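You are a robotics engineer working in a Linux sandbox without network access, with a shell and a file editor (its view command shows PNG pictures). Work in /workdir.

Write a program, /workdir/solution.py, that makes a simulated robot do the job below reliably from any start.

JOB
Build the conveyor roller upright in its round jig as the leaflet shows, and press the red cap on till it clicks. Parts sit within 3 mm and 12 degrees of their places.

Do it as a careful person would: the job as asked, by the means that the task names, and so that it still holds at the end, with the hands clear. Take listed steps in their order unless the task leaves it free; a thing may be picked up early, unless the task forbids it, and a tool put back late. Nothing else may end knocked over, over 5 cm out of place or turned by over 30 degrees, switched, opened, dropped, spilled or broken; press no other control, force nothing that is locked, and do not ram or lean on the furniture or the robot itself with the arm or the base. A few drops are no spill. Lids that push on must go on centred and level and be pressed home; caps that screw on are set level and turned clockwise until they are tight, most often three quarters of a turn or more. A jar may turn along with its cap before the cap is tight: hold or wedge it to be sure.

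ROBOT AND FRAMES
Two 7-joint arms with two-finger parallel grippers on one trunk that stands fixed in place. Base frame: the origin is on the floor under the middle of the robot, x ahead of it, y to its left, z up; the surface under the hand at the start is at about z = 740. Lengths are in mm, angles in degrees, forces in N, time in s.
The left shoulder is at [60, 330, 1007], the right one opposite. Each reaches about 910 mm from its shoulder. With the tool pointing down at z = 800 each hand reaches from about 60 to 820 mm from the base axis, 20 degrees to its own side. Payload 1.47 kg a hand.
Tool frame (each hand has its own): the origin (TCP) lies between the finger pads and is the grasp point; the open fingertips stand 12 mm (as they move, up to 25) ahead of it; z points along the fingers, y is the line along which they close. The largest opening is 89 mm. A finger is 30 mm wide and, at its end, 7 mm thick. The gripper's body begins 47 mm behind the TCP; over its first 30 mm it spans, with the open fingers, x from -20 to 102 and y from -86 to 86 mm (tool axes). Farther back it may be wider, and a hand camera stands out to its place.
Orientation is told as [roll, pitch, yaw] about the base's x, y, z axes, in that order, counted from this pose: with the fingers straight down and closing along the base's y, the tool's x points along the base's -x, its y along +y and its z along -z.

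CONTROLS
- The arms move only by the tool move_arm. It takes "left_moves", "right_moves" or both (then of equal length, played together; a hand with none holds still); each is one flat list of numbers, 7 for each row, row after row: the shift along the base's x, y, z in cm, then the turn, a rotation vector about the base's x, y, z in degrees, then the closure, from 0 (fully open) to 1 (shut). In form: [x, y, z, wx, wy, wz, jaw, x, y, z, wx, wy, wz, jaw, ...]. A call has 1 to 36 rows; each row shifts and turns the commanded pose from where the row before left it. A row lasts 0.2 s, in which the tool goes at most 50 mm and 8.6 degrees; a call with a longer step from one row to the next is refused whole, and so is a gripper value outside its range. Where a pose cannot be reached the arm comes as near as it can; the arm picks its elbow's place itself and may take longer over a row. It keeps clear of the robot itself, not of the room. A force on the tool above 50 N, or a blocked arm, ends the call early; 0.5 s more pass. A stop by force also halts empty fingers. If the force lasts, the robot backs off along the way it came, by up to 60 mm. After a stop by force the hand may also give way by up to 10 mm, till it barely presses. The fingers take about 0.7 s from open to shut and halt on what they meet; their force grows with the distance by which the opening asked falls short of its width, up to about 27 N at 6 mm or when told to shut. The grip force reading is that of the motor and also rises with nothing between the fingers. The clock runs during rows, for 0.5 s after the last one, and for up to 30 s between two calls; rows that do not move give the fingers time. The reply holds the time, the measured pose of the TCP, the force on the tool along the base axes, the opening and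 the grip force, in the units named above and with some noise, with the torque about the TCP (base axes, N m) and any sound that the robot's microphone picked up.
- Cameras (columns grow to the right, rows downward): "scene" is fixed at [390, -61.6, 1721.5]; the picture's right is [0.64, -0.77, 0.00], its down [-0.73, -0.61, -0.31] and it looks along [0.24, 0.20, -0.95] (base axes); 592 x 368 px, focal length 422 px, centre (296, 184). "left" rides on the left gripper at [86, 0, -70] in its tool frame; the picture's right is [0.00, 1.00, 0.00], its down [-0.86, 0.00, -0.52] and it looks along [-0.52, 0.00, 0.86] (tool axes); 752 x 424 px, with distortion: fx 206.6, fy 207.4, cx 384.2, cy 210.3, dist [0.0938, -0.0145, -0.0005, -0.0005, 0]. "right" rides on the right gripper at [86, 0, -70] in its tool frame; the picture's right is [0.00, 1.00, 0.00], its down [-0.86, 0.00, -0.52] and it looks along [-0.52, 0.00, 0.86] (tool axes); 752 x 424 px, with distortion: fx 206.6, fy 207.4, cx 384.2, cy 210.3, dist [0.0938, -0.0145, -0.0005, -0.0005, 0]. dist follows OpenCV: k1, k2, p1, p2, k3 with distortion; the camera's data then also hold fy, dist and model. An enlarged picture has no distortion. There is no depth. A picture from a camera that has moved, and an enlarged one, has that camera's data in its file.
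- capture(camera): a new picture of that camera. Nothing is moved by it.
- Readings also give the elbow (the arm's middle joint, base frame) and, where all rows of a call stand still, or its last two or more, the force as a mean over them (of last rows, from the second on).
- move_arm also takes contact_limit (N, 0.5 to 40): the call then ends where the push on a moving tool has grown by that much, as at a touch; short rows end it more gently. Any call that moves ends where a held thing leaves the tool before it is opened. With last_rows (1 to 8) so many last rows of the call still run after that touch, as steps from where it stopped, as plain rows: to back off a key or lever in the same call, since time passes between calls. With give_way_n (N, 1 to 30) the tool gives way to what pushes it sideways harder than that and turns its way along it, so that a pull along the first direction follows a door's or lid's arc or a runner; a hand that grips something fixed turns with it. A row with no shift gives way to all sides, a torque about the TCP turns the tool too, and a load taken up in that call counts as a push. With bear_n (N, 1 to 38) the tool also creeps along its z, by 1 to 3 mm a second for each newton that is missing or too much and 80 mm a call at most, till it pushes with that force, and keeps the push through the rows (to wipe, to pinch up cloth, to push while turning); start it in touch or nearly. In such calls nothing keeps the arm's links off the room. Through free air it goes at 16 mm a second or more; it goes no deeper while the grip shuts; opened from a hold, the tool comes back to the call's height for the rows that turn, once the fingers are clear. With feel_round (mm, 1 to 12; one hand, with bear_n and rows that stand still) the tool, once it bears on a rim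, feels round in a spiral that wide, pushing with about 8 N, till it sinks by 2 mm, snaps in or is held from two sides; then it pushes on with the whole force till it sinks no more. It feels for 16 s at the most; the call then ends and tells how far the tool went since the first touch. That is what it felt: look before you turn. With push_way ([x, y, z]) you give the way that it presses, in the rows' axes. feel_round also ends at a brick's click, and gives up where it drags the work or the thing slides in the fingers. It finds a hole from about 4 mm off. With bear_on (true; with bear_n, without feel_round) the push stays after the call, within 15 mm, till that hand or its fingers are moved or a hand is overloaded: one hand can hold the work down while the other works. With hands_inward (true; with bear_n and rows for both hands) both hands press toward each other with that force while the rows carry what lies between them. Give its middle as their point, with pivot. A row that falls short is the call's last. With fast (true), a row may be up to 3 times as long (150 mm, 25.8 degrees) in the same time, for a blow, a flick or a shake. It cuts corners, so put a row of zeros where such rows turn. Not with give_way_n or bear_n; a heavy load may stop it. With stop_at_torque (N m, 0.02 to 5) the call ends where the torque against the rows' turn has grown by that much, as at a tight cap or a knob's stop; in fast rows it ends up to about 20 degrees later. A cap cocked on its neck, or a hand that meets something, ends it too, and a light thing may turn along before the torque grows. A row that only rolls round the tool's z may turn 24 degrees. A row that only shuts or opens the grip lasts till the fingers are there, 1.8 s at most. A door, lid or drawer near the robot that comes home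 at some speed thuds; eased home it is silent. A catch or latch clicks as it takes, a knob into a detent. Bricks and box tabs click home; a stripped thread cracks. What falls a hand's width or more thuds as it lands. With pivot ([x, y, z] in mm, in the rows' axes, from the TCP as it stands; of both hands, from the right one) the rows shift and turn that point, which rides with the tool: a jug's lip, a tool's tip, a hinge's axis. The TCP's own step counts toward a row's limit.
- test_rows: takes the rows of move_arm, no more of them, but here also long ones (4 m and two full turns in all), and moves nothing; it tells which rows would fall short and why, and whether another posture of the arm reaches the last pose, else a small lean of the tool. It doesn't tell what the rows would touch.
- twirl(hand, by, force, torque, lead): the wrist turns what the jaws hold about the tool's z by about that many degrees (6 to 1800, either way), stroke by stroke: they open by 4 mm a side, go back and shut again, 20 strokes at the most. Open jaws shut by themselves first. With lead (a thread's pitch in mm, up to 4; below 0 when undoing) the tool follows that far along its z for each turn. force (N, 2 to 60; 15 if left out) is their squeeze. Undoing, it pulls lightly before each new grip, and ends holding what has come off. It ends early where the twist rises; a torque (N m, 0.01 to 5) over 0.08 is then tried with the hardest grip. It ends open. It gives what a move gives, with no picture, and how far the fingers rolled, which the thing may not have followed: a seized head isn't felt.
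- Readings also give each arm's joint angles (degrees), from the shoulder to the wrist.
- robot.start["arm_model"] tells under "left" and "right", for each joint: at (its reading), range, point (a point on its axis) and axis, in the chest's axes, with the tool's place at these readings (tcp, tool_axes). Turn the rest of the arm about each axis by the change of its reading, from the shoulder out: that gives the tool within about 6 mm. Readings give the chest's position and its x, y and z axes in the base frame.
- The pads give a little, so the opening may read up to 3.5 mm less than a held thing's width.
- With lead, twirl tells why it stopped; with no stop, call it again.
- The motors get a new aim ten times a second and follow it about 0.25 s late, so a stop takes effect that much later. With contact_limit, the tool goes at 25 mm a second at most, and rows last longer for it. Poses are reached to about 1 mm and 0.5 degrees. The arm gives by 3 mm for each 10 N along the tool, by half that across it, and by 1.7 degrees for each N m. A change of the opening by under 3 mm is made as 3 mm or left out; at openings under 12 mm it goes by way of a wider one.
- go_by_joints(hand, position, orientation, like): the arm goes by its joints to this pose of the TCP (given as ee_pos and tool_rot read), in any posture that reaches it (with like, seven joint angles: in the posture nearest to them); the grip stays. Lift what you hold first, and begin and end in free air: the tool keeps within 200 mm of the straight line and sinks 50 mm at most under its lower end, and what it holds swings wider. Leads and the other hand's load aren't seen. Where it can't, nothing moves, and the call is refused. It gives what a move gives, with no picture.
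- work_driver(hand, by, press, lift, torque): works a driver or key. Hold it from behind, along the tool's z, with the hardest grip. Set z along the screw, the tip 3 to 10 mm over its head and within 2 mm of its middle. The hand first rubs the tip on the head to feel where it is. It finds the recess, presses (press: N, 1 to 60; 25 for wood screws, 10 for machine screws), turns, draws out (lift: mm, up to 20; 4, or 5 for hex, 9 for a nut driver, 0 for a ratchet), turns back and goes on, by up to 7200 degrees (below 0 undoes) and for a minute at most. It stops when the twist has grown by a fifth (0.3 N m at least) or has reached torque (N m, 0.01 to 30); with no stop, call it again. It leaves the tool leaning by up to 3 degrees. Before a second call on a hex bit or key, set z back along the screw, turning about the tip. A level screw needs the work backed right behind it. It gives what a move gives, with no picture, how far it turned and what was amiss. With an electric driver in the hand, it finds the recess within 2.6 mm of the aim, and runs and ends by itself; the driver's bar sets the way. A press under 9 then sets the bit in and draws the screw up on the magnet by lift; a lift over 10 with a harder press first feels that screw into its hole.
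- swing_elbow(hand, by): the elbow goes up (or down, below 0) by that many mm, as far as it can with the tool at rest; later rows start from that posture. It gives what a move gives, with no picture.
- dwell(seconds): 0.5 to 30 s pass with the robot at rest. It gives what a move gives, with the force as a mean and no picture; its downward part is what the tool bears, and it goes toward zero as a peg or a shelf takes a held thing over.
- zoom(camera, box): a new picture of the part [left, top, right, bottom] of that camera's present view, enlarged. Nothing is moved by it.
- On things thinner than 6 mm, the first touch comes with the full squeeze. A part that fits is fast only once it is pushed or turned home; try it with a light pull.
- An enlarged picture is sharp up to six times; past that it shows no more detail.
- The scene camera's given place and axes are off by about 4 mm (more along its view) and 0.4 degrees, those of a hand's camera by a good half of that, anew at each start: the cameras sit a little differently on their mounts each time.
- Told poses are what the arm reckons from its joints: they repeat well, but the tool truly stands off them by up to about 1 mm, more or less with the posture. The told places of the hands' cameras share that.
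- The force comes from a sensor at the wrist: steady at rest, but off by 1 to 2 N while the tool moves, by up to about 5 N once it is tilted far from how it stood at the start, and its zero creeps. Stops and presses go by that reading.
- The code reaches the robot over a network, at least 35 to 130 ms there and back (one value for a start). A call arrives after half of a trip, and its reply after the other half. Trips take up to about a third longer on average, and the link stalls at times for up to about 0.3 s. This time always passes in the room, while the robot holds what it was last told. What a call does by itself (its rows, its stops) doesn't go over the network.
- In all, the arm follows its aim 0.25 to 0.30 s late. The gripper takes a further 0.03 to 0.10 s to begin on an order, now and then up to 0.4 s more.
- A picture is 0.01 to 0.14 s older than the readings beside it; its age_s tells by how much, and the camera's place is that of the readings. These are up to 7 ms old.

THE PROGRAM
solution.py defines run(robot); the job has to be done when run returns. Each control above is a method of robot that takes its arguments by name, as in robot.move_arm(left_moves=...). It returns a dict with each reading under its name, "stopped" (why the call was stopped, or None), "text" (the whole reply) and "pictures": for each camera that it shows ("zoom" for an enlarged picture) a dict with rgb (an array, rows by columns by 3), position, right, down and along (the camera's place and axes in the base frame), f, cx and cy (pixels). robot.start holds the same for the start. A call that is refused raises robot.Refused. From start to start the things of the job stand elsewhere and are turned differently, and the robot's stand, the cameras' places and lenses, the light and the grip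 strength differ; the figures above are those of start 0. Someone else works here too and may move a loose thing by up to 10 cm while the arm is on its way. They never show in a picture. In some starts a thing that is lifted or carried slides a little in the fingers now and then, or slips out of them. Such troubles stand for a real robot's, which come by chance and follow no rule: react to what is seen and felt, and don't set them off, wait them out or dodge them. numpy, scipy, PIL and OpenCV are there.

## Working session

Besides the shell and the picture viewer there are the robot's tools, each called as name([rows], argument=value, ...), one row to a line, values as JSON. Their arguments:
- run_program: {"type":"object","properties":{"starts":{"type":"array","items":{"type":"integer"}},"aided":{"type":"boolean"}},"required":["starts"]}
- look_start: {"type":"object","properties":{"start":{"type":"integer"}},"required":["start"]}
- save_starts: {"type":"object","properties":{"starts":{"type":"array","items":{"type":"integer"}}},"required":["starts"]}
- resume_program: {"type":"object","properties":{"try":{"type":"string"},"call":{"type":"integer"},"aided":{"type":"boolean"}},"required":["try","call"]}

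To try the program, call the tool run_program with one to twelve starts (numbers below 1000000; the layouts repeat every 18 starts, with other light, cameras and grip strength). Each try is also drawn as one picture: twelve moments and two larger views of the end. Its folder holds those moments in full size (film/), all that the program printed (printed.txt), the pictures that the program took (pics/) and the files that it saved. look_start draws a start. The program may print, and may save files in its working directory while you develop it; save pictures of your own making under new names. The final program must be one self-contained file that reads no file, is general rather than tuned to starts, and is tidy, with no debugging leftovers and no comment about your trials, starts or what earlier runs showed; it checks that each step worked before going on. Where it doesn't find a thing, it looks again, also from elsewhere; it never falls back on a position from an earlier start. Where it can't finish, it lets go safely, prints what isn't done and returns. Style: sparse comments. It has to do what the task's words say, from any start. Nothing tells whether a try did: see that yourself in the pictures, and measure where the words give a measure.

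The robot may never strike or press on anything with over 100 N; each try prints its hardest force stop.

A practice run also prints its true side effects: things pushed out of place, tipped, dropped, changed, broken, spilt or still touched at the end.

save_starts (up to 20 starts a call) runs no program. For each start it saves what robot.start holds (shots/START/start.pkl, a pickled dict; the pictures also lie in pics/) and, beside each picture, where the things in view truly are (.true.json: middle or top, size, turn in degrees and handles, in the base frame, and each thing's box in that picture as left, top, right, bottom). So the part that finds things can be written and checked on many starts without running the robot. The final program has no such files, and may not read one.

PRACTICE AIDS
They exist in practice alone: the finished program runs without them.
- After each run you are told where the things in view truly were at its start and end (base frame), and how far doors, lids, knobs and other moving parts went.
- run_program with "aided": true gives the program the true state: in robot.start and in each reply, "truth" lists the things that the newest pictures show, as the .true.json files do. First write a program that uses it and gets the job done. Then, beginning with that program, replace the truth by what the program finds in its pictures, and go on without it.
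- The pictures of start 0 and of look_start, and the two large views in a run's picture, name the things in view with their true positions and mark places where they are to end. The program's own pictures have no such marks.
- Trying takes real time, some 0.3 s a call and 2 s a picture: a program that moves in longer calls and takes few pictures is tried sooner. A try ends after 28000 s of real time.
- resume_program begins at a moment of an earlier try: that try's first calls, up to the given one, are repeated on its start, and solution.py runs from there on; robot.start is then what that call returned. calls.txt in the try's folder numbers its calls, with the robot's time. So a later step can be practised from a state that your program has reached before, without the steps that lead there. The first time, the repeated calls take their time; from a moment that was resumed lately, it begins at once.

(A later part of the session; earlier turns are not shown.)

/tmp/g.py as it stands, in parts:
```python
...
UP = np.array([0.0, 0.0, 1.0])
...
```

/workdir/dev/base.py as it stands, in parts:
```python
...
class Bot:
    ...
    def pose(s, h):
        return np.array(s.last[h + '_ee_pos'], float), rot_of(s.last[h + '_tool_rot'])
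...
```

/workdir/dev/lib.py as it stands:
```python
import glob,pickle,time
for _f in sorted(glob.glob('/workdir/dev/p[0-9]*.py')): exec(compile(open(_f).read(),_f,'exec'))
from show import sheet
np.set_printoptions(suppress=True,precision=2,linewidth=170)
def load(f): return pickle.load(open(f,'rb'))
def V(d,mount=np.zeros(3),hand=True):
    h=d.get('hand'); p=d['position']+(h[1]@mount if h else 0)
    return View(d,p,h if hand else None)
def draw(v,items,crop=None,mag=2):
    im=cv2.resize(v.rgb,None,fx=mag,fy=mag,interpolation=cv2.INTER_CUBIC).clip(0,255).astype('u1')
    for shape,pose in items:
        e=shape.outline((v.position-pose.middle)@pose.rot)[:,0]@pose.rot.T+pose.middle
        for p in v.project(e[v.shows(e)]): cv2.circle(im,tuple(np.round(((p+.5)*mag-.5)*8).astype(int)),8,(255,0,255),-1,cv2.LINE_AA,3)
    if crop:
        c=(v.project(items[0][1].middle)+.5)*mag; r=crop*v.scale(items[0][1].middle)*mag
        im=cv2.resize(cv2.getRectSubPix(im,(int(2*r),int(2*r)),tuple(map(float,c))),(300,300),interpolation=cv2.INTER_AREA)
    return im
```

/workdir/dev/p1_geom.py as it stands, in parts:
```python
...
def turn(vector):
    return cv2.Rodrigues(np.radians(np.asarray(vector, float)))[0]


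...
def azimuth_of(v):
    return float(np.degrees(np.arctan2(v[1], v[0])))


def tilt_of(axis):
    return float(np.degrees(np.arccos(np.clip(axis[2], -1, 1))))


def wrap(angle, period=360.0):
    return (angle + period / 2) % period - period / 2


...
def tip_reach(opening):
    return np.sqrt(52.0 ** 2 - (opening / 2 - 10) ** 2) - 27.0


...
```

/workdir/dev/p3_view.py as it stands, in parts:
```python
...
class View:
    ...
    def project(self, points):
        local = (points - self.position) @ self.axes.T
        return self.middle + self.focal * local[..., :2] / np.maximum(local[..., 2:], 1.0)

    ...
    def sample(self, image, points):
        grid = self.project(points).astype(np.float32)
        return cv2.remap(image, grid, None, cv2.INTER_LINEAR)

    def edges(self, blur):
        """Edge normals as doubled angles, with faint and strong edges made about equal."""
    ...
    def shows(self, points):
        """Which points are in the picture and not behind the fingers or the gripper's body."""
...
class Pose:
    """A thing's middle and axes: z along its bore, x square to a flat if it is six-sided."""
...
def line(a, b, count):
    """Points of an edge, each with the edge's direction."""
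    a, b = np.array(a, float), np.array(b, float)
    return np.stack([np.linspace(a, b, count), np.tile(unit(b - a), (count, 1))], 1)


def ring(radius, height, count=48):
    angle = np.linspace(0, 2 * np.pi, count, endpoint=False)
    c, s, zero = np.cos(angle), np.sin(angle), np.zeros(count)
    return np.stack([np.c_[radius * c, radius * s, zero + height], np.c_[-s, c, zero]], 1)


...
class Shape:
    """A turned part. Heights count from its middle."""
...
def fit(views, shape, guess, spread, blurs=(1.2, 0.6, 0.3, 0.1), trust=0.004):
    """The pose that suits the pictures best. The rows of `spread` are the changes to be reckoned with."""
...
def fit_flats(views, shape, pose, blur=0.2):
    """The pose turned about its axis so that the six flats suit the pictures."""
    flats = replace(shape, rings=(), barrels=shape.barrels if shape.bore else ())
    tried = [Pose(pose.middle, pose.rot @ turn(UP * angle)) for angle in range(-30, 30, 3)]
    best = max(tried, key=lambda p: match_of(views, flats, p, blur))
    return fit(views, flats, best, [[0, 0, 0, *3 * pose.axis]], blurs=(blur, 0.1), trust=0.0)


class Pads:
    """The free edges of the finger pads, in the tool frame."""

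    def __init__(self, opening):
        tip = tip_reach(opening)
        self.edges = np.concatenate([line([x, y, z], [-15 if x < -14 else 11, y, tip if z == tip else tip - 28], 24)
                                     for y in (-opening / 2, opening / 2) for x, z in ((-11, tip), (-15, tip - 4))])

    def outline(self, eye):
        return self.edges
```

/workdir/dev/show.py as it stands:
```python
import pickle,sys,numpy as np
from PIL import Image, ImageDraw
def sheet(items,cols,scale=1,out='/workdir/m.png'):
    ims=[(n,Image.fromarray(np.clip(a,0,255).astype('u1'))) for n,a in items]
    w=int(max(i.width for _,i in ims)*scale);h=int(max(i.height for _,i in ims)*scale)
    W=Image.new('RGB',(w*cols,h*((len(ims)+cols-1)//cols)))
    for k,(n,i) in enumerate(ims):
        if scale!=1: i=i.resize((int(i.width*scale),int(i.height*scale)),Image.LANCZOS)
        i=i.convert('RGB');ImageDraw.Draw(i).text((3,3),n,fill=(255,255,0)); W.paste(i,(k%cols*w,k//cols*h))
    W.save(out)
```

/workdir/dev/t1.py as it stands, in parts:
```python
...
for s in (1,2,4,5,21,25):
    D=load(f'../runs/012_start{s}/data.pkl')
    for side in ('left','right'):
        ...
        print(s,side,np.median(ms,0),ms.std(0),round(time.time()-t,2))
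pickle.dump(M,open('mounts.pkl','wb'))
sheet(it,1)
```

View /workdir/m.png

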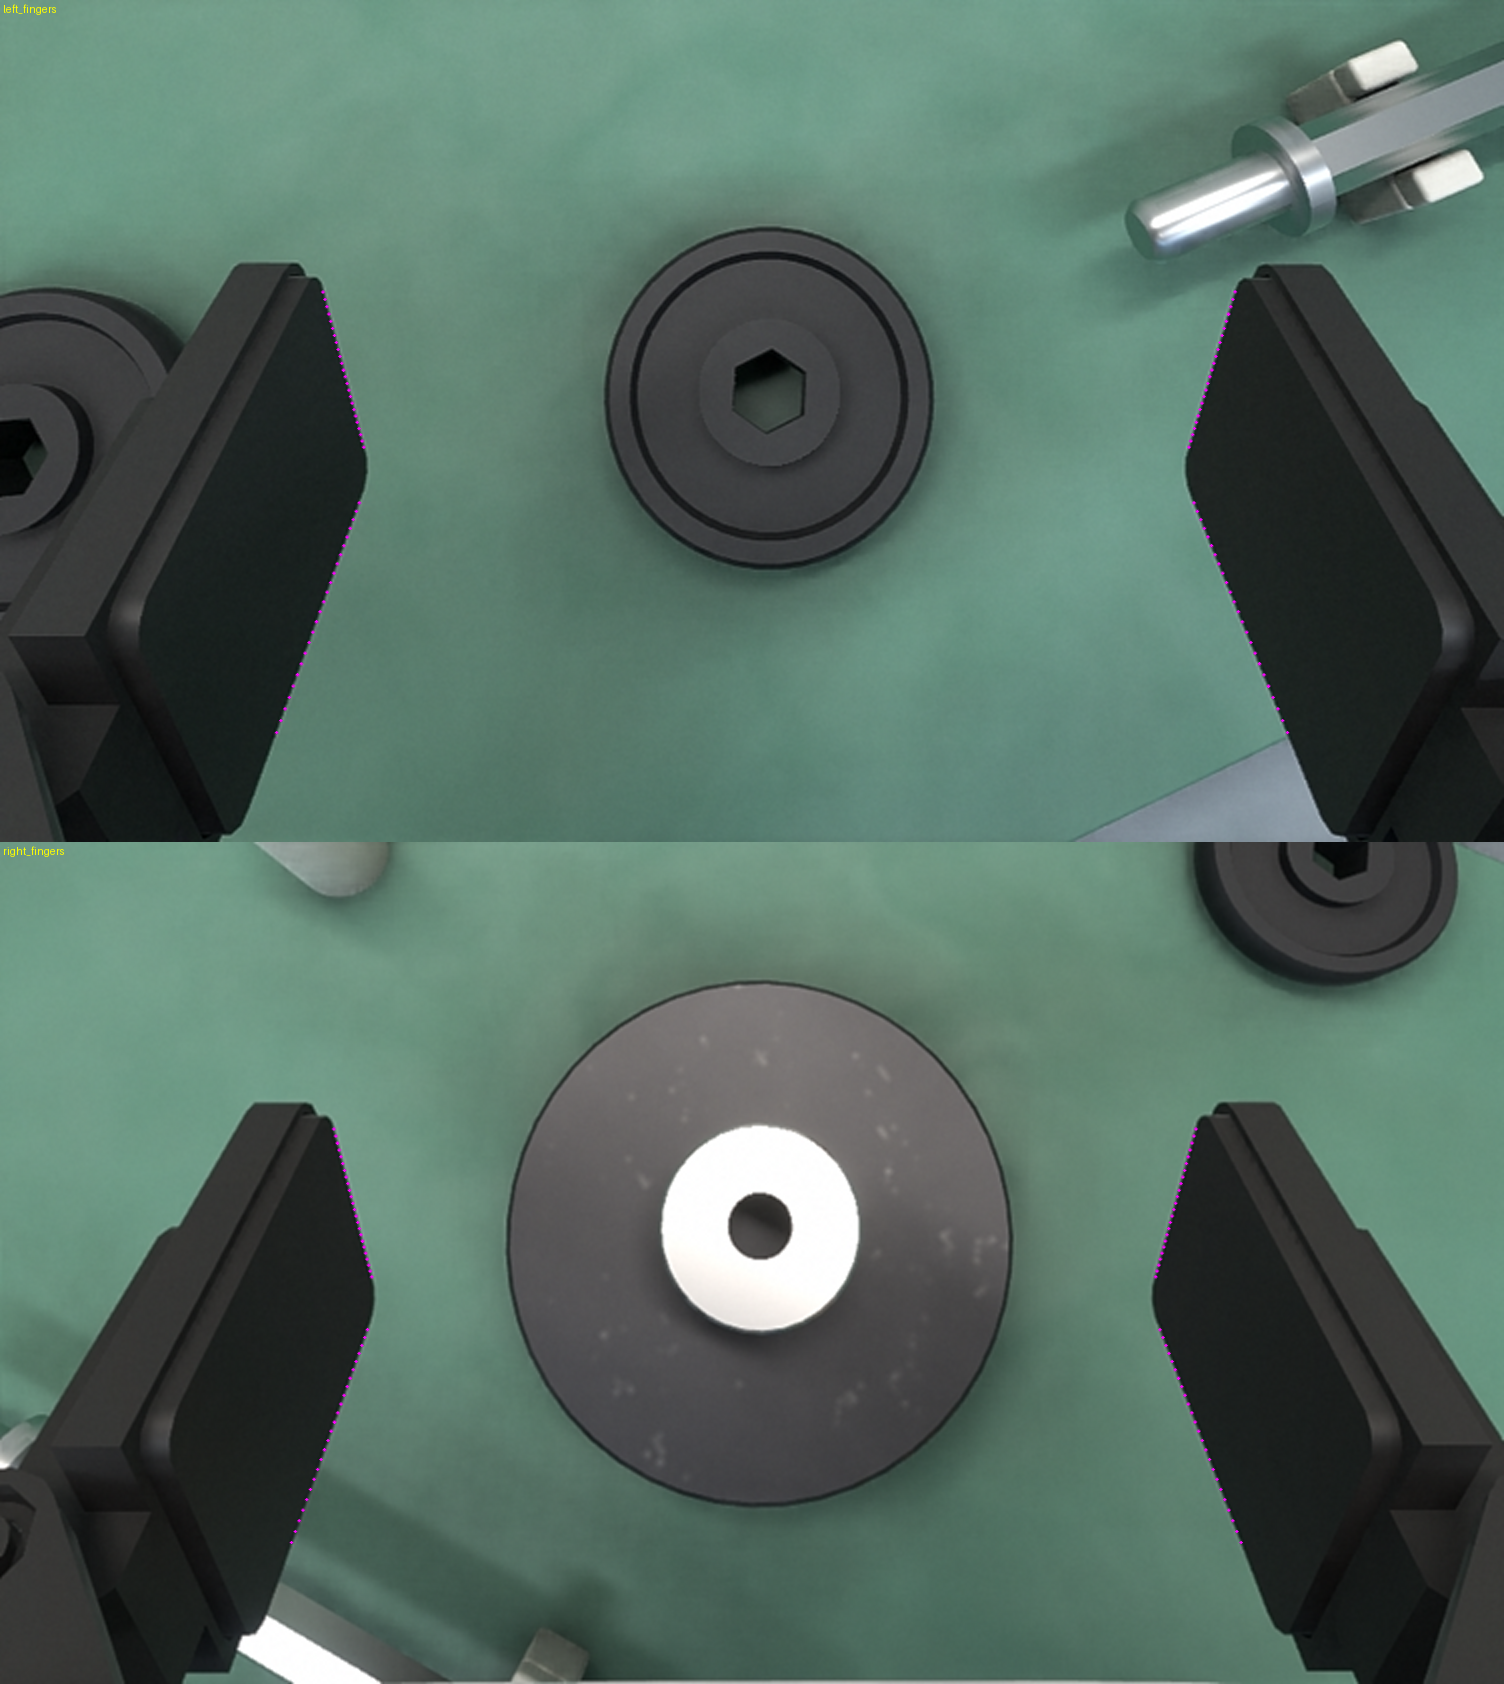

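```bash
cd /workdir/dev; ls ../runs/005_start0/*.png; python3 -c "
from lib import *
from PIL import Image
it=[]
for f in ['010_start0/obs','010_start0/obs2']: it.append((f,np.array(Image.open(f'../runs/{f}.png').convert('RGB'))))
D=load('../runs/012_start25/data.pkl')
for k in D:
    if k.endswith('_b') and not 'wheel4' in k and not 'wheel6' in k: it.append((k,D[k]['rgb']))
sheet(it,2)
"
```

```text
../runs/005_start0/film.png
../runs/005_start0/full.png
../runs/005_start0/jig6.png
../runs/005_start0/jig_side.png
../runs/005_start0/p0.png
../runs/005_start0/p1.png
../runs/005_start0/p2.png
../runs/005_start0/p3.png
../runs/005_start0/p5.png
../runs/005_start0/p7.png
../runs/005_start0/p8.png
../runs/005_start0/p9.png
../runs/005_start0/shaft_a.png
../runs/005_start0/shaft_b.png
```

View /workdir/m.png

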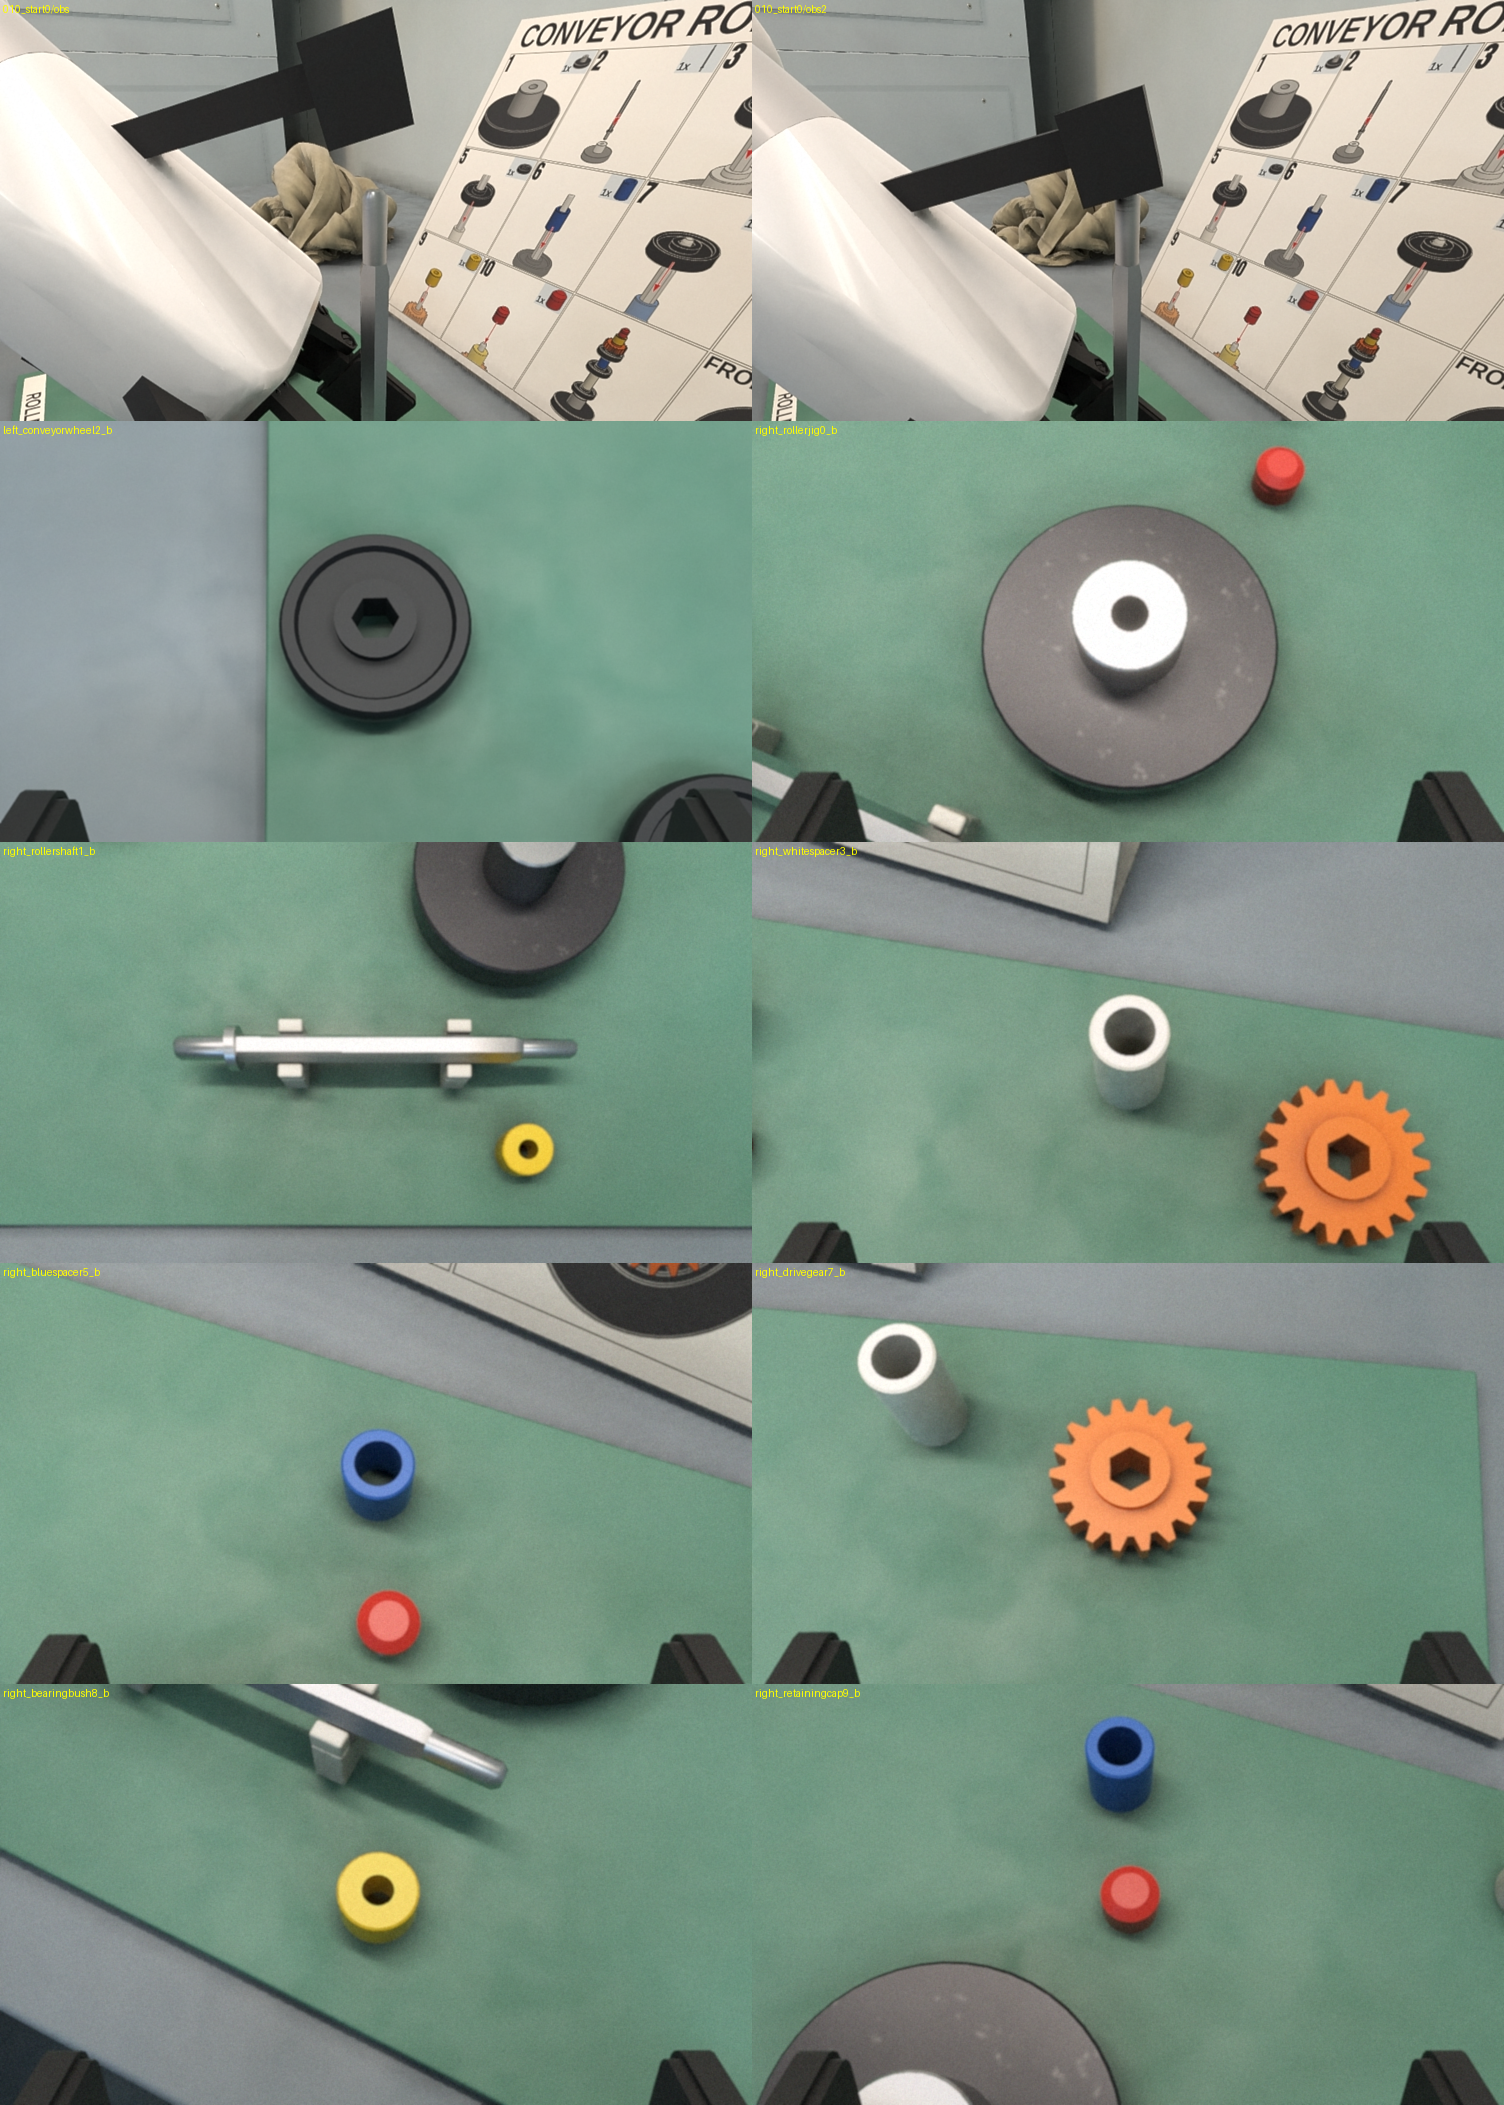

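```bash
cd /workdir/dev; cat > p4_parts.py <<'E'


# ---------------------------------------------------------------- the parts

@dataclass(frozen=True)
class Part:
    name: str
    colour: str
    width: float
    height: float
    shape: Shape

    @property
    def six_sided(self):
        return bool(self.shape.hexagons)


def both_ends(*pairs):
    return tuple((size, side * height) for size, height in pairs for side in (1, -1))


def tube(name, colour, width, height, bore):
    outer, half = width / 2, height / 2
    return Part(name, colour, width, height,
                Shape(((outer, -half, half),), both_ends((outer, half - 0.3), (bore / 2, half)), bore=bore / 2))


WHEEL = Part("black wheel", "black", 50, 14, Shape(
    ((25, -4.4, 3.5), (10.5, -7, 7)), ((25, 4.4), (25, -4.4), (24, 5.5), (21, 5.3), (20, 3.5), (10.5, 7)),
    both_ends((10.5, 7)), bore=5.8))
GEAR = Part("orange gear", "orange", 42, 16, Shape(
    ((17.5, -5, 5), (10.5, -8, 8)), both_ends((21, 5), (17.5, 5), (10.5, 8)), both_ends((10.5, 8)), bore=5.8))
LONG_SPACER = tube("white spacer", "white", 19, 36, 12.2)
SHORT_SPACER = tube("blue spacer", "blue", 19, 22, 12.2)
BUSH = tube("yellow bush", "yellow", 22, 14, 8.6)
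CAP = Part("red cap", "red", 16, 14, Shape(((8, -7, 4.5), (5, 4.5, 7)), ((8, -7), (8, 4.5), (5, 7), (4, -7))))
JIG = Part("jig", "black", 90, 41, Shape(
    ((45, -20.5, -5.5), (16, -5.5, 20.5)), ((45, -20.5), (45, -6.5), (16, 20), (5.1, 20.5))))
STACK = (WHEEL, LONG_SPACER, WHEEL, SHORT_SPACER, WHEEL, GEAR, BUSH, CAP)
E
cat > t2.py <<'E'
from lib import *
M=load('mounts.pkl')
K={'wheel':WHEEL,'gear':GEAR,'white':LONG_SPACER,'blue':SHORT_SPACER,'bush':BUSH,'cap':CAP,'jig':JIG}
rng=np.random.default_rng(1); out=[]; it=[]
for s in (1,2,4,5,21,25):
    D=load(f'../runs/012_start{s}/data.pkl')
    for k in D:
        part=[K[n] for n in K if n in k]
        if not(part and k.endswith('_a')): continue
        part=part[0]; T=D['truth'][int(k[-3])]; m=M[s,k.split('_')[0]]
        vs=[V(D[k],m),V(D[k[:-1]+'b'],m)]; t=time.time()
        g=Pose(np.array(T['centre'])+rng.normal(0,1,3))
        p=fit(vs,replace(part.shape,hexagons=()),g,[2.5,2.5,2,7,7,0])
        sp=''
        if part.six_sided:
            p=fit_flats(vs,part.shape,p); sp=(round(wrap(azimuth_of(p.rot[:,0])-T['yaw'],60),1),round(p.match,2))
            p=fit(vs,part.shape,p,[.3,.3,.5,1.5,1.5,1],blurs=(.2,.1))
        print(s,k[:17].ljust(17),(p.middle-T['centre']),round(tilt_of(p.axis),1),T['tilt'],round(p.match,2),sp,round(time.time()-t,2))
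        out.append((s,k,part.name,p.middle,p.rot,p.match))
        if s==1: it+=[(k,draw(v,[(part.shape,p)],part.width*.65+5,3)) for v in vs]
pickle.dump(out,open('fits.pkl','wb'))
sheet(it,6)
E
python3 t2.py
```

```text
1 left_conveyorwhee [-0.27 -0.17 -2.44] 0.7 0 0.63 (0.1, 0.5) 0.43
1 left_whitespacer3 [-0.14 -0.16 -1.97] 0.2 0 0.81  0.15
1 left_conveyorwhee [-0.02 -0.04 -2.6 ] 0.5 0 0.67 (-0.3, 0.53) 0.42
1 left_retainingcap [-0.16 -0.03 -2.08] 0.3 0 0.86  0.15
1 right_rollerjig0_ [-2.07 -1.05 -0.91] 7.7 0 0.62  0.15
1 right_conveyorwhe [ 0.37  0.41 -1.99] 0.3 0 0.65 (0.3, 0.49) 0.41
1 right_bluespacer5 [ 0.32  0.46 -1.64] 0.7 0 0.71  0.14
1 right_drivegear7_ [-4.54 -1.84 -1.01] 12.8 0 0.17 (23.8, 0.09) 0.36
1 right_bearingbush [-4.38 -0.01 -0.75] 9.5 24 0.52  0.15
2 left_rollerjig0_a [-1.84  0.19 -1.37] 6.3 0 0.58  0.13
2 left_conveyorwhee [ 0.34 -0.39 -1.95] 0.6 0 0.58 (-0.2, 0.47) 0.43
2 left_conveyorwhee [ 0.26 -0.6  -1.88] 0.5 0 0.64 (0.0, 0.53) 0.44
2 left_conveyorwhee [ 0.08 -0.5  -1.88] 0.6 0 0.64 (-0.5, 0.54) 0.44
2 right_whitespacer [ 0.55 -0.75 -0.87] 0.4 0 0.76  0.16
2 right_bluespacer5 [ 0.65 -0.68 -1.74] 0.5 0 0.65  0.16
2 right_drivegear7_ [-5.07 -3.73 -1.22] 11.8 17 0.1 (-29.0, 0.01) 0.39
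2 right_bearingbush [ 0.68 -0.7  -1.22] 0.5 0 0.75  0.16
2 right_retainingca [ 0.45 -0.59 -0.52] 0.4 0 0.87  0.14
4 left_conveyorwhee [ 0.76 -0.41 -1.65] 0.4 0 0.6 (0.1, 0.51) 0.42
4 left_conveyorwhee [ 0.8  -0.2  -1.82] 0.5 0 0.62 (0.6, 0.45) 0.43
4 left_conveyorwhee [ 0.87 -0.38 -2.03] 14.7 15 0.64 (-0.2, 0.6) 0.4
4 left_retainingcap [ 0.87 -0.41 -1.16] 0.3 0 0.87  0.14
4 right_rollerjig0_ [-1.76 -2.9   5.35] 8.5 0 0.57  0.14
4 right_whitespacer [ 0.96 -1.8   3.56] 0.2 0 0.83  0.16
4 right_bluespacer5 [ 1.7  -1.19  4.03] 0.5 0 0.71  0.15
4 right_drivegear7_ [-1.83 -4.27 -0.65] 17.4 0 0.13 (-9.8, 0.05) 0.38
4 right_bearingbush [ 1.04 -1.74  4.87] 0.3 0 0.74  0.15
5 left_rollerjig0_a [-2.5   0.3   0.43] 6.0 0 0.63  0.15
5 left_conveyorwhee [-0.01 -0.33 -1.41] 0.7 0 0.69 (-0.0, 0.58) 0.41
5 left_conveyorwhee [-0.12 -0.44 -0.95] 0.5 0 0.68 (0.0, 0.54) 0.41
5 left_conveyorwhee [-0.17 -0.4  -1.12] 0.9 0 0.63 (-0.1, 0.5) 0.42
5 right_whitespacer [-0.19  0.27 -1.77] 0.1 0 0.78  0.15
5 right_bluespacer5 [-0.21  0.04 -1.09] 0.5 0 0.67  0.15
5 right_drivegear7_ [-4.58 -2.67 -0.87] 14.8 0 0.1 (25.9, 0.07) 0.37
5 right_bearingbush [-0.07  0.12 -1.33] 0.8 0 0.72  0.16
5 right_retainingca [-0.25  0.11 -0.49] 0.1 0 0.84  0.14
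21 left_rollerjig0_a [-1.57 -0.14  0.34] 5.2 0 0.6  0.13
21 left_conveyorwhee [ 0.47 -0.94 -2.15] 0.6 0 0.67 (-0.3, 0.53) 0.36
21 left_conveyorwhee [ 0.48 -0.68 -2.03] 0.7 0 0.66 (0.2, 0.54) 0.39
21 left_conveyorwhee [ 0.7  -0.57 -2.15] 1.0 0 0.59 (-0.1, 0.5) 0.4
21 right_whitespacer [ 0.63 -0.36 -1.17] 0.3 0 0.78  0.15
21 right_bluespacer5 [ 0.44 -0.59 -0.71] 0.1 0 0.71  0.15
21 right_drivegear7_ [-4.64 -2.55 -1.05] 15.4 0 0.14 (-4.1, 0.08) 0.37
21 right_bearingbush [ 0.58 -0.66 -1.32] 0.3 0 0.73  0.15
21 right_retainingca [ 0.6  -0.71 -0.74] 0.4 0 0.88  0.14
25 left_conveyorwhee [ 0.83  0.3  -1.44] 0.5 0 0.69 (-0.3, 0.58) 0.41
25 left_conveyorwhee [ 1.17  0.04 -1.55] 0.5 0 0.69 (-0.0, 0.56) 0.4
25 left_conveyorwhee [ 0.97  0.14 -1.57] 0.8 0 0.67 (-0.4, 0.61) 0.41
25 right_rollerjig0_ [-2.06 -0.89 -2.49] 7.0 0 0.68  0.14
25 right_whitespacer [ 0.02 -0.06 -2.32] 0.3 0 0.7  0.15
25 right_bluespacer5 [ 0.21 -0.09 -2.04] 0.9 0 0.65  0.16
25 right_drivegear7_ [-3.86 -4.22  0.34] 7.0 0 0.07 (26.7, 0.09) 0.37
25 right_bearingbush [-0.06 -0.07 -1.76] 0.4 0 0.82  0.16
25 right_retainingca [ 0.04 -0.09 -2.25] 0.6 0 0.88  0.14
```

View /workdir/m.png

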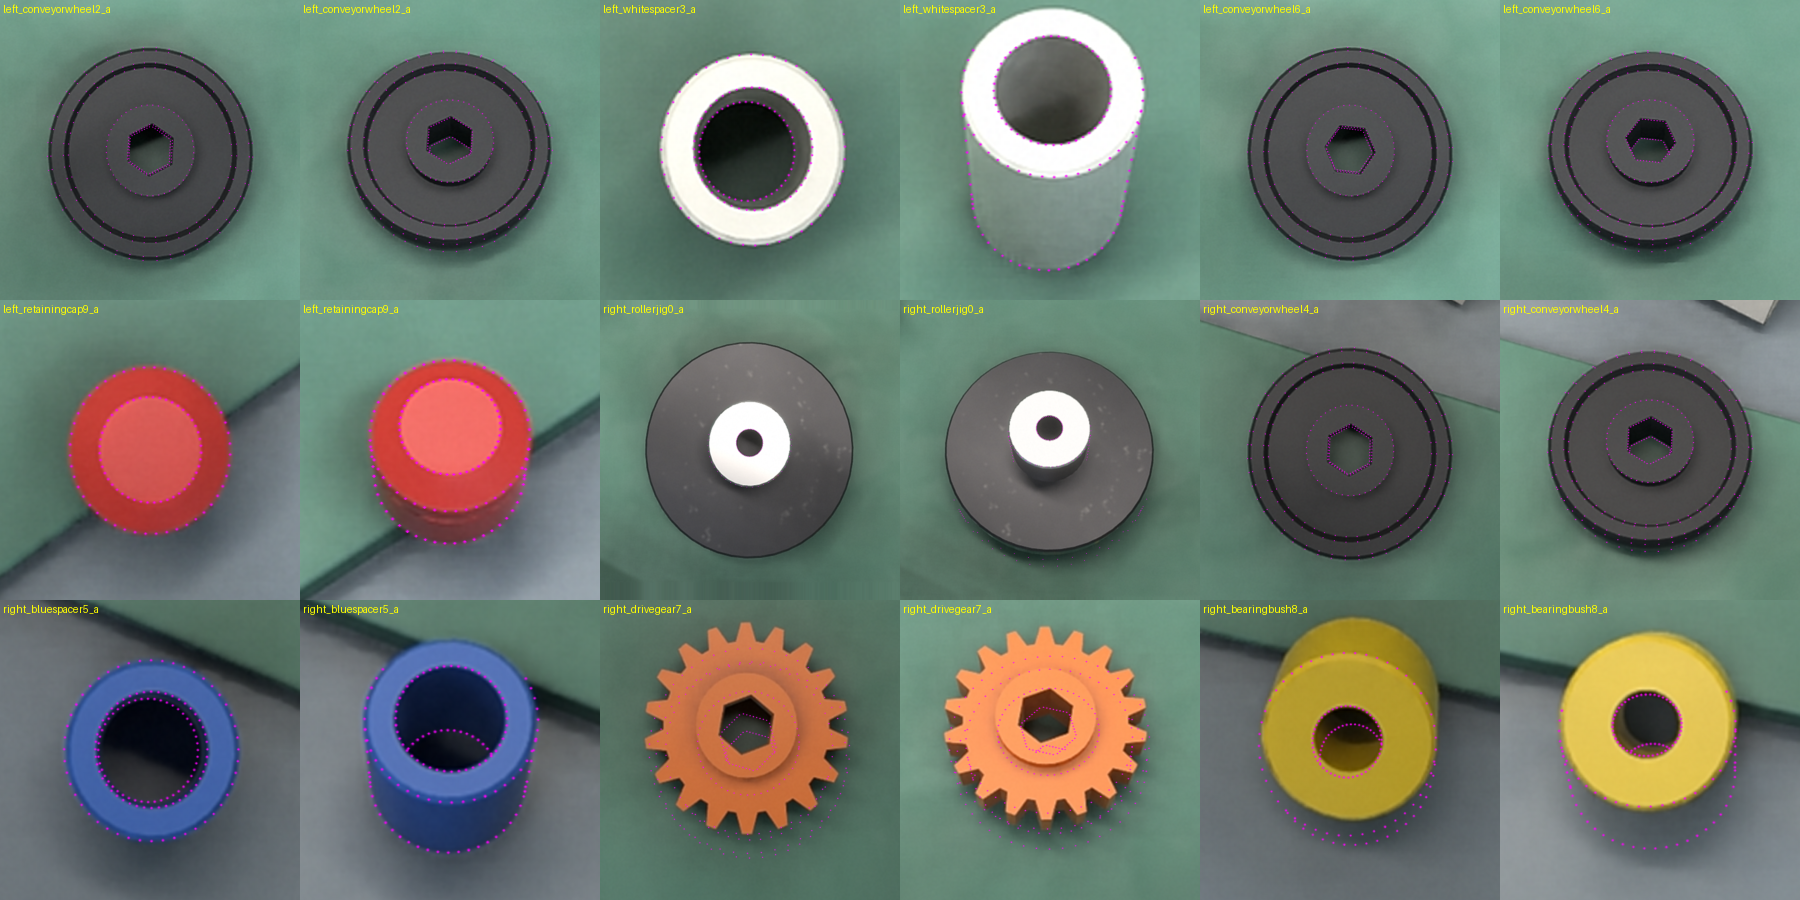

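```bash
cd /workdir/dev; python3 - <<'E'
import re
s=open('p3_view.py').read()
s=s[:s.index('class Pads:')]+'''class Pads:
    """The free edges of the finger pads, in the tool frame."""

    def __init__(self, opening):
        tip, half = tip_reach(opening), opening / 2 + 0.4
        self.edges = np.concatenate([edge for y in (-half, half) for edge in (
            line([-11, y, tip], [11, y, tip], 24), line([-15, y, tip - 4], [-15, y, tip - 32], 24))])

    def outline(self, eye):
        return self.edges


def best_fit(views, shape, guesses, spread, **options):
    return max((fit(views, shape, guess, spread, **options) for guess in guesses), key=lambda pose: pose.match)
'''
open('p3_view.py','w').write(s)
E
cat > t1.py <<'E'
from lib import *
it=[];M={}
for s in (1,2,4,5,21,25):
    D=load(f'../runs/012_start{s}/data.pkl')
    for side in ('left','right'):
        ms=[]
        for k in D:
            if k.startswith(side) and (k.endswith('_f') or k.endswith('fingers') or k.endswith('_a')):
                v=V(D[k],hand=False); pos,rot,w=D[k]['hand']; t=time.time()
                p=best_fit([v],Pads(w),[Pose(pos+d*v.axes[2]+e*v.axes[1],rot) for d in (-6,0,6) for e in (-3,3)],[2,2,2,0,0,0],blurs=(1,.5,.2),trust=.001)
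                m=(pos-p.middle)@rot; ms.append(np.r_[m,p.match])
        ms=np.array(ms); M[s,side]=np.median(ms,0)[:3]
        print(s,side,np.median(ms,0),ms.std(0),round(time.time()-t,2))
pickle.dump(M,open('mounts.pkl','wb'))
E
python3 t1.py
cat > t3.py <<'E'
from lib import *
M=load('mounts.pkl')
K={'wheel':WHEEL,'gear':GEAR,'white':LONG_SPACER,'blue':SHORT_SPACER,'bush':BUSH,'cap':CAP,'jig':JIG}
core={'gear':Shape((),((10.5,8),),((10.5,8),)),'jig':Shape((),((16,20),(5.1,20.5)))}
acc={};err={}
for s in (1,2,4,5,21,25):
    D=load(f'../runs/012_start{s}/data.pkl')
    for k in D:
        n=[n for n in K if n in k]
        if not(n and k.endswith('_a')): continue
        n=n[0];part=K[n]; T=D['truth'][int(k[-3])]; m=M[s,k.split('_')[0]]
        if T['tilt']: continue
        vs=[V(D[k],m),V(D[k[:-1]+'b'],m)]
        g=Pose(np.array(T['centre'])+[0,0,.5*(n=='jig')],turn(UP*T['yaw']))
        p=fit(vs,core.get(n,part.shape),g,[1,1,1,0,0,0],blurs=(.6,.3,.1)); 
        err.setdefault(n,[]).append(np.r_[(p.middle-g.middle),p.match])
        R=np.arange(2,part.width/2+2,.1);H=np.arange(-part.height/2-2,part.height/2+3,.25)
        a=np.linspace(0,2*np.pi,120,endpoint=False); u=np.c_[np.cos(a),np.sin(a),0*a]; tg=np.c_[-np.sin(a),np.cos(a),0*a]
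        for v in vs:
            P=p.middle+H[:,None,None,None]*UP+R[None,:,None,None]*u
            al=v.project(p.middle+10*u+.1*tg)-v.project(p.middle+10*u); an=2*np.arctan2(al[:,1],al[:,0])
            f=v.sample(v.edges(0),P.reshape(-1,120,3)); r=-(f[...,0]@np.cos(an)+f[...,1]@np.sin(an))/120
            acc.setdefault(n,[R,H,[]])[2].append(r.reshape(len(H),len(R)))
for n,(R,H,L) in acc.items():
    A=np.mean(L,0); pk=np.argwhere((A==ndimage.maximum_filter(A,(9,5)))&(A>.13))
    print(n,np.mean(err[n],0),np.std(err[n],0),[(round(float(R[j]),1),float(H[i]),round(float(A[i,j]),2)) for i,j in pk])
E
python3 t3.py
```

```text
1 left [-0.94 -2.72  0.02  0.86] [0.02 0.02 0.03 0.03] 0.11
1 right [ 2.92 -1.42 -5.07  0.87] [0.04 0.01 0.04 0.05] 0.12
2 left [-1.56 -1.56  2.13  0.86] [0.03 0.01 0.03 0.04] 0.1
2 right [ 2.27 -0.49  2.35  0.8 ] [0.02 0.02 0.03 0.03] 0.1
4 left [ 1.97 -2.02 -4.78  0.83] [0.03 0.01 0.03 0.03] 0.11
4 right [-1.5   0.21  3.51  0.84] [0.02 0.01 0.03 0.02] 0.11
5 left [-2.8  -0.27  4.03  0.75] [0.83 0.39 3.75 0.11] 0.1
5 right [-0.96  0.73  0.64  0.82] [0.02 0.01 0.02 0.02] 0.12
21 left [ 0.63 -0.69  1.56  0.83] [0.03 0.01 0.02 0.01] 0.11
21 right [-3.94 -3.22  2.74  0.8 ] [0.01 0.01 0.02 0.02] 0.12
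25 left [-3.01 -0.37  5.33  0.91] [0.02 0.02 0.03 0.01] 0.13
25 right [ 1.29 -0.66  0.47  0.96] [0.05 0.01 0.05 0.01] 0.11Traceback (most recent call last):
  File "/workdir/dev/t3.py", line 22, in <module>
    f=v.sample(v.edges(0),P.reshape(-1,120,3)); r=-(f[...,0]@np.cos(an)+f[...,1]@np.sin(an))/120
  File "/workdir/dev/p3_view.py", line 28, in sample
    return cv2.remap(image, grid, None, cv2.INTER_LINEAR)
           ~~~~~~~~~^^^^^^^^^^^^^^^^^^^^^^^^^^^^^^^^^^^^^
cv2.error: OpenCV(4.12.0) /io/opencv/modules/imgproc/src/imgwarp.cpp:1713: error: (-215:Assertion failed) dst.cols < SHRT_MAX && dst.rows < SHRT_MAX && src.cols < SHRT_MAX && src.rows < SHRT_MAX in function 'remap'
```

```bash
cd /workdir/dev; sed -i 's/f=v.sample(v.edges(0),P.reshape(-1,120,3))/f=np.concatenate([v.sample(v.edges(0),q) for q in P])/' t3.py; python3 t3.py
```

```text
wheel [ 0.45 -0.29 -0.61  0.64] [0.41 0.36 0.37 0.04] [(25.9, -9.0, 0.4), (6.1, -8.5, 0.36), (11.5, -8.5, 0.35), (21.4, -8.5, 0.5), (11.4, -7.25, 0.35), (26.6, -7.25, 0.57), (24.4, -6.5, 0.22), (22.1, -4.25, 0.53), (25.0, -2.75, 0.46), (9.0, -2.5, 0.15), (8.4, -0.75, 0.14), (11.0, -0.75, 0.4), (21.6, -0.25, 0.57), (26.9, -0.25, 0.33), (23.2, 0.25, 0.2), (12.0, 3.25, 0.34), (20.0, 3.5, 0.79), (25.0, 3.75, 0.69), (10.7, 4.0, 0.45), (21.0, 5.0, 0.8), (24.0, 5.5, 0.51), (26.2, 5.75, 0.27), (5.5, 7.25, 0.49), (10.5, 7.25, 0.58), (11.6, 7.25, 0.29), (24.5, 7.25, 0.59), (19.4, 8.75, 0.57), (11.4, 9.75, 0.26), (22.1, 9.75, 0.14)]
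white [ 0.27 -0.11 -0.52  0.77] [0.32 0.31 0.5  0.04] [(7.6, -19.25, 0.25), (9.7, -16.75, 0.16), (11.4, -15.25, 0.31), (6.0, -14.75, 0.32), (7.4, -14.25, 0.24), (11.3, -10.5, 0.36), (5.5, 0.0, 0.34), (5.4, 4.5, 0.36), (2.5, 8.0, 0.16), (6.5, 8.25, 0.49), (10.1, 8.75, 0.48), (6.4, 11.0, 0.48), (6.3, 12.75, 0.47), (8.2, 13.0, 0.18), (5.1, 15.0, 0.39), (9.5, 17.5, 0.82), (6.1, 18.0, 0.82), (5.0, 20.75, 0.27)]
cap [ 0.36 -0.27 -0.09  0.86] [0.41 0.27 0.71 0.01] [(8.7, -9.0, 0.47), (5.5, -8.75, 0.36), (9.9, -6.0, 0.25), (8.4, -5.0, 0.61), (5.4, -4.5, 0.43), (8.3, -2.0, 0.59), (9.7, -0.5, 0.3), (7.2, 1.25, 0.2), (8.0, 4.5, 0.88), (9.7, 5.5, 0.17), (5.0, 7.0, 0.82), (9.2, 8.75, 0.22), (5.8, 9.75, 0.2)]
jig [ 0.17 -0.19 -0.61  0.63] [0.25 0.45 0.86 0.05] [(6.2, -16.75, 0.38), (18.8, -15.75, 0.46), (46.9, -15.75, 0.37), (18.5, -12.5, 0.45), (18.4, -11.25, 0.45), (46.8, -11.0, 0.44), (46.9, -6.75, 0.2), (5.7, -3.5, 0.36), (20.1, -3.5, 0.15), (45.0, -3.0, 0.58), (46.9, -3.0, 0.16), (44.0, -2.75, 0.51), (16.0, -1.25, 0.14), (5.6, 2.0, 0.35), (45.3, 2.75, 0.13), (17.0, 4.0, 0.47), (44.5, 6.0, 0.17), (16.5, 9.5, 0.46), (19.9, 10.25, 0.15), (18.8, 12.75, 0.18), (16.1, 14.0, 0.47), (18.0, 14.75, 0.17), (39.4, 20.5, 0.28), (5.0, 21.0, 0.82), (15.5, 21.0, 0.82)]
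blue [ 0.3  -0.06 -0.27  0.68] [0.28 0.39 0.35 0.03] [(6.9, -13.0, 0.33), (10.6, -13.0, 0.41), (6.8, -8.75, 0.34), (10.1, -8.0, 0.47), (4.4, -5.75, 0.15), (11.4, -3.0, 0.19), (6.5, 0.75, 0.49), (3.1, 1.25, 0.14), (9.5, 1.75, 0.47), (3.9, 3.75, 0.13), (11.3, 5.0, 0.19), (8.1, 5.5, 0.22), (5.3, 8.25, 0.29), (9.6, 10.25, 0.65), (6.1, 11.0, 0.82), (8.9, 11.0, 0.75), (10.5, 13.75, 0.16)]
gear [ 0.18  0.13 -0.5   0.78] [0.19 0.36 0.57 0.01] [(12.9, -10.0, 0.18), (5.9, -8.75, 0.42), (11.5, -7.75, 0.35), (22.9, -4.75, 0.17), (8.9, -1.5, 0.13), (22.4, -0.75, 0.17), (3.0, -0.25, 0.16), (8.3, 0.0, 0.14), (10.9, 1.75, 0.44), (22.9, 2.0, 0.14), (11.8, 4.5, 0.36), (17.6, 4.75, 0.19), (21.7, 4.75, 0.23), (10.7, 5.0, 0.48), (5.4, 8.0, 0.6), (10.5, 8.0, 0.67), (11.6, 8.25, 0.33), (11.3, 10.75, 0.31)]
bush [ 0.3  -0.18 -0.11  0.75] [0.32 0.35 0.26 0.03] [(12.0, -9.0, 0.49), (4.5, -7.5, 0.4), (8.2, -4.0, 0.15), (12.9, -4.0, 0.16), (11.6, -3.5, 0.56), (2.1, 0.0, 0.18), (12.9, 1.25, 0.29), (11.0, 6.25, 0.84), (12.9, 6.25, 0.15), (4.2, 7.0, 0.77), (11.9, 9.75, 0.18)]
```

```bash
cd /workdir/dev; cat > t4.py <<'E'
from lib import *
M=load('mounts.pkl')
K={'wheel':(15,4),'gear':(14,5),'white':(7.7,18),'blue':(7.5,11),'bush':(7.5,7),'cap':(3,7),'jig':(32,-3.5)}
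st={}
for s in (1,2,4,5,21,25):
    D=load(f'../runs/012_start{s}/data.pkl')
    for k in D:
        if k=='truth' or k[-1]=='f': continue
        v=V(D[k],M[s,k.split('_')[0]]); rgb=cv2.GaussianBlur(v.rgb,(0,0),.7)
        green=rgb[...,1]>1.06*np.maximum(rgb[...,0],rgb[...,2]); b=np.median(rgb[green],0)
        st.setdefault('board',[]).append(np.r_[b[1]/b[0],b[1]/b[2],b[1]])
        hsv=cv2.cvtColor((rgb/b*[.40,.57,.46]).astype('f4'),cv2.COLOR_RGB2HSV); hsv[...,0]=wrap(hsv[...,0]-120)+120
        B=[t for t in D['truth'] if 'board' in t['name']][0]['centre']
        items=[(n,np.array(t['centre'])+ring(*K[n],16)[:,0]) for t in D['truth'] for n in K if n in t['name'] and 'plate' not in t['name'] and not t['tilt']]
        items+=[('table',np.array([[B[0]+dx,B[1]+y,740.] for y in range(-300,300,5)])) for dx in (-168,165)]
        for n,P in items:
            if v.shows(P).sum()>12: st.setdefault(n,[]).append(np.median(v.sample(hsv,P[v.shows(P)][None])[0],0))
for n,a in st.items(): print(n,len(a),*np.percentile(a,[0,3,50,97,100],axis=0).T)
E
python3 t4.py
```

```text
board 156 [1.28 1.29 1.37 1.47 1.48] [1.08 1.09 1.15 1.25 1.26] [103.42 108.78 138.4  165.34 171.1 ]
jig 39 [ 47.61  52.77  72.81 121.01 145.73] [0.05 0.05 0.07 0.09 0.09] [0.26 0.26 0.37 0.48 0.49]
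wheel 74 [ 63.89  69.16  92.86 133.55 140.88] [0.04 0.05 0.07 0.09 0.1 ] [0.22 0.24 0.28 0.31 0.32]
white 38 [ 50.6   51.63  73.72 108.83 109.13] [0.06 0.07 0.1  0.15 0.15] [0.83 0.84 0.96 1.04 1.05]
blue 29 [211.95 213.26 215.73 217.63 217.87] [0.45 0.46 0.55 0.62 0.63] [0.57 0.61 0.73 0.78 0.79]
cap 42 [ 4.96  5.    6.75  9.   10.6 ] [0.49 0.53 0.62 0.72 0.73] [0.67 0.75 0.85 0.94 0.96]
table 70 [131.15 138.51 159.96 169.7  172.24] [0.08 0.09 0.11 0.13 0.14] [0.5  0.51 0.58 0.65 0.68]
gear 20 [23.04 23.11 24.64 27.14 27.45] [0.6  0.6  0.69 0.78 0.8 ] [0.8  0.81 0.9  0.96 0.97]
bush 27 [49.16 49.48 51.48 55.08 55.83] [0.54 0.61 0.69 0.81 0.81] [0.8  0.8  0.92 1.01 1.03]
```

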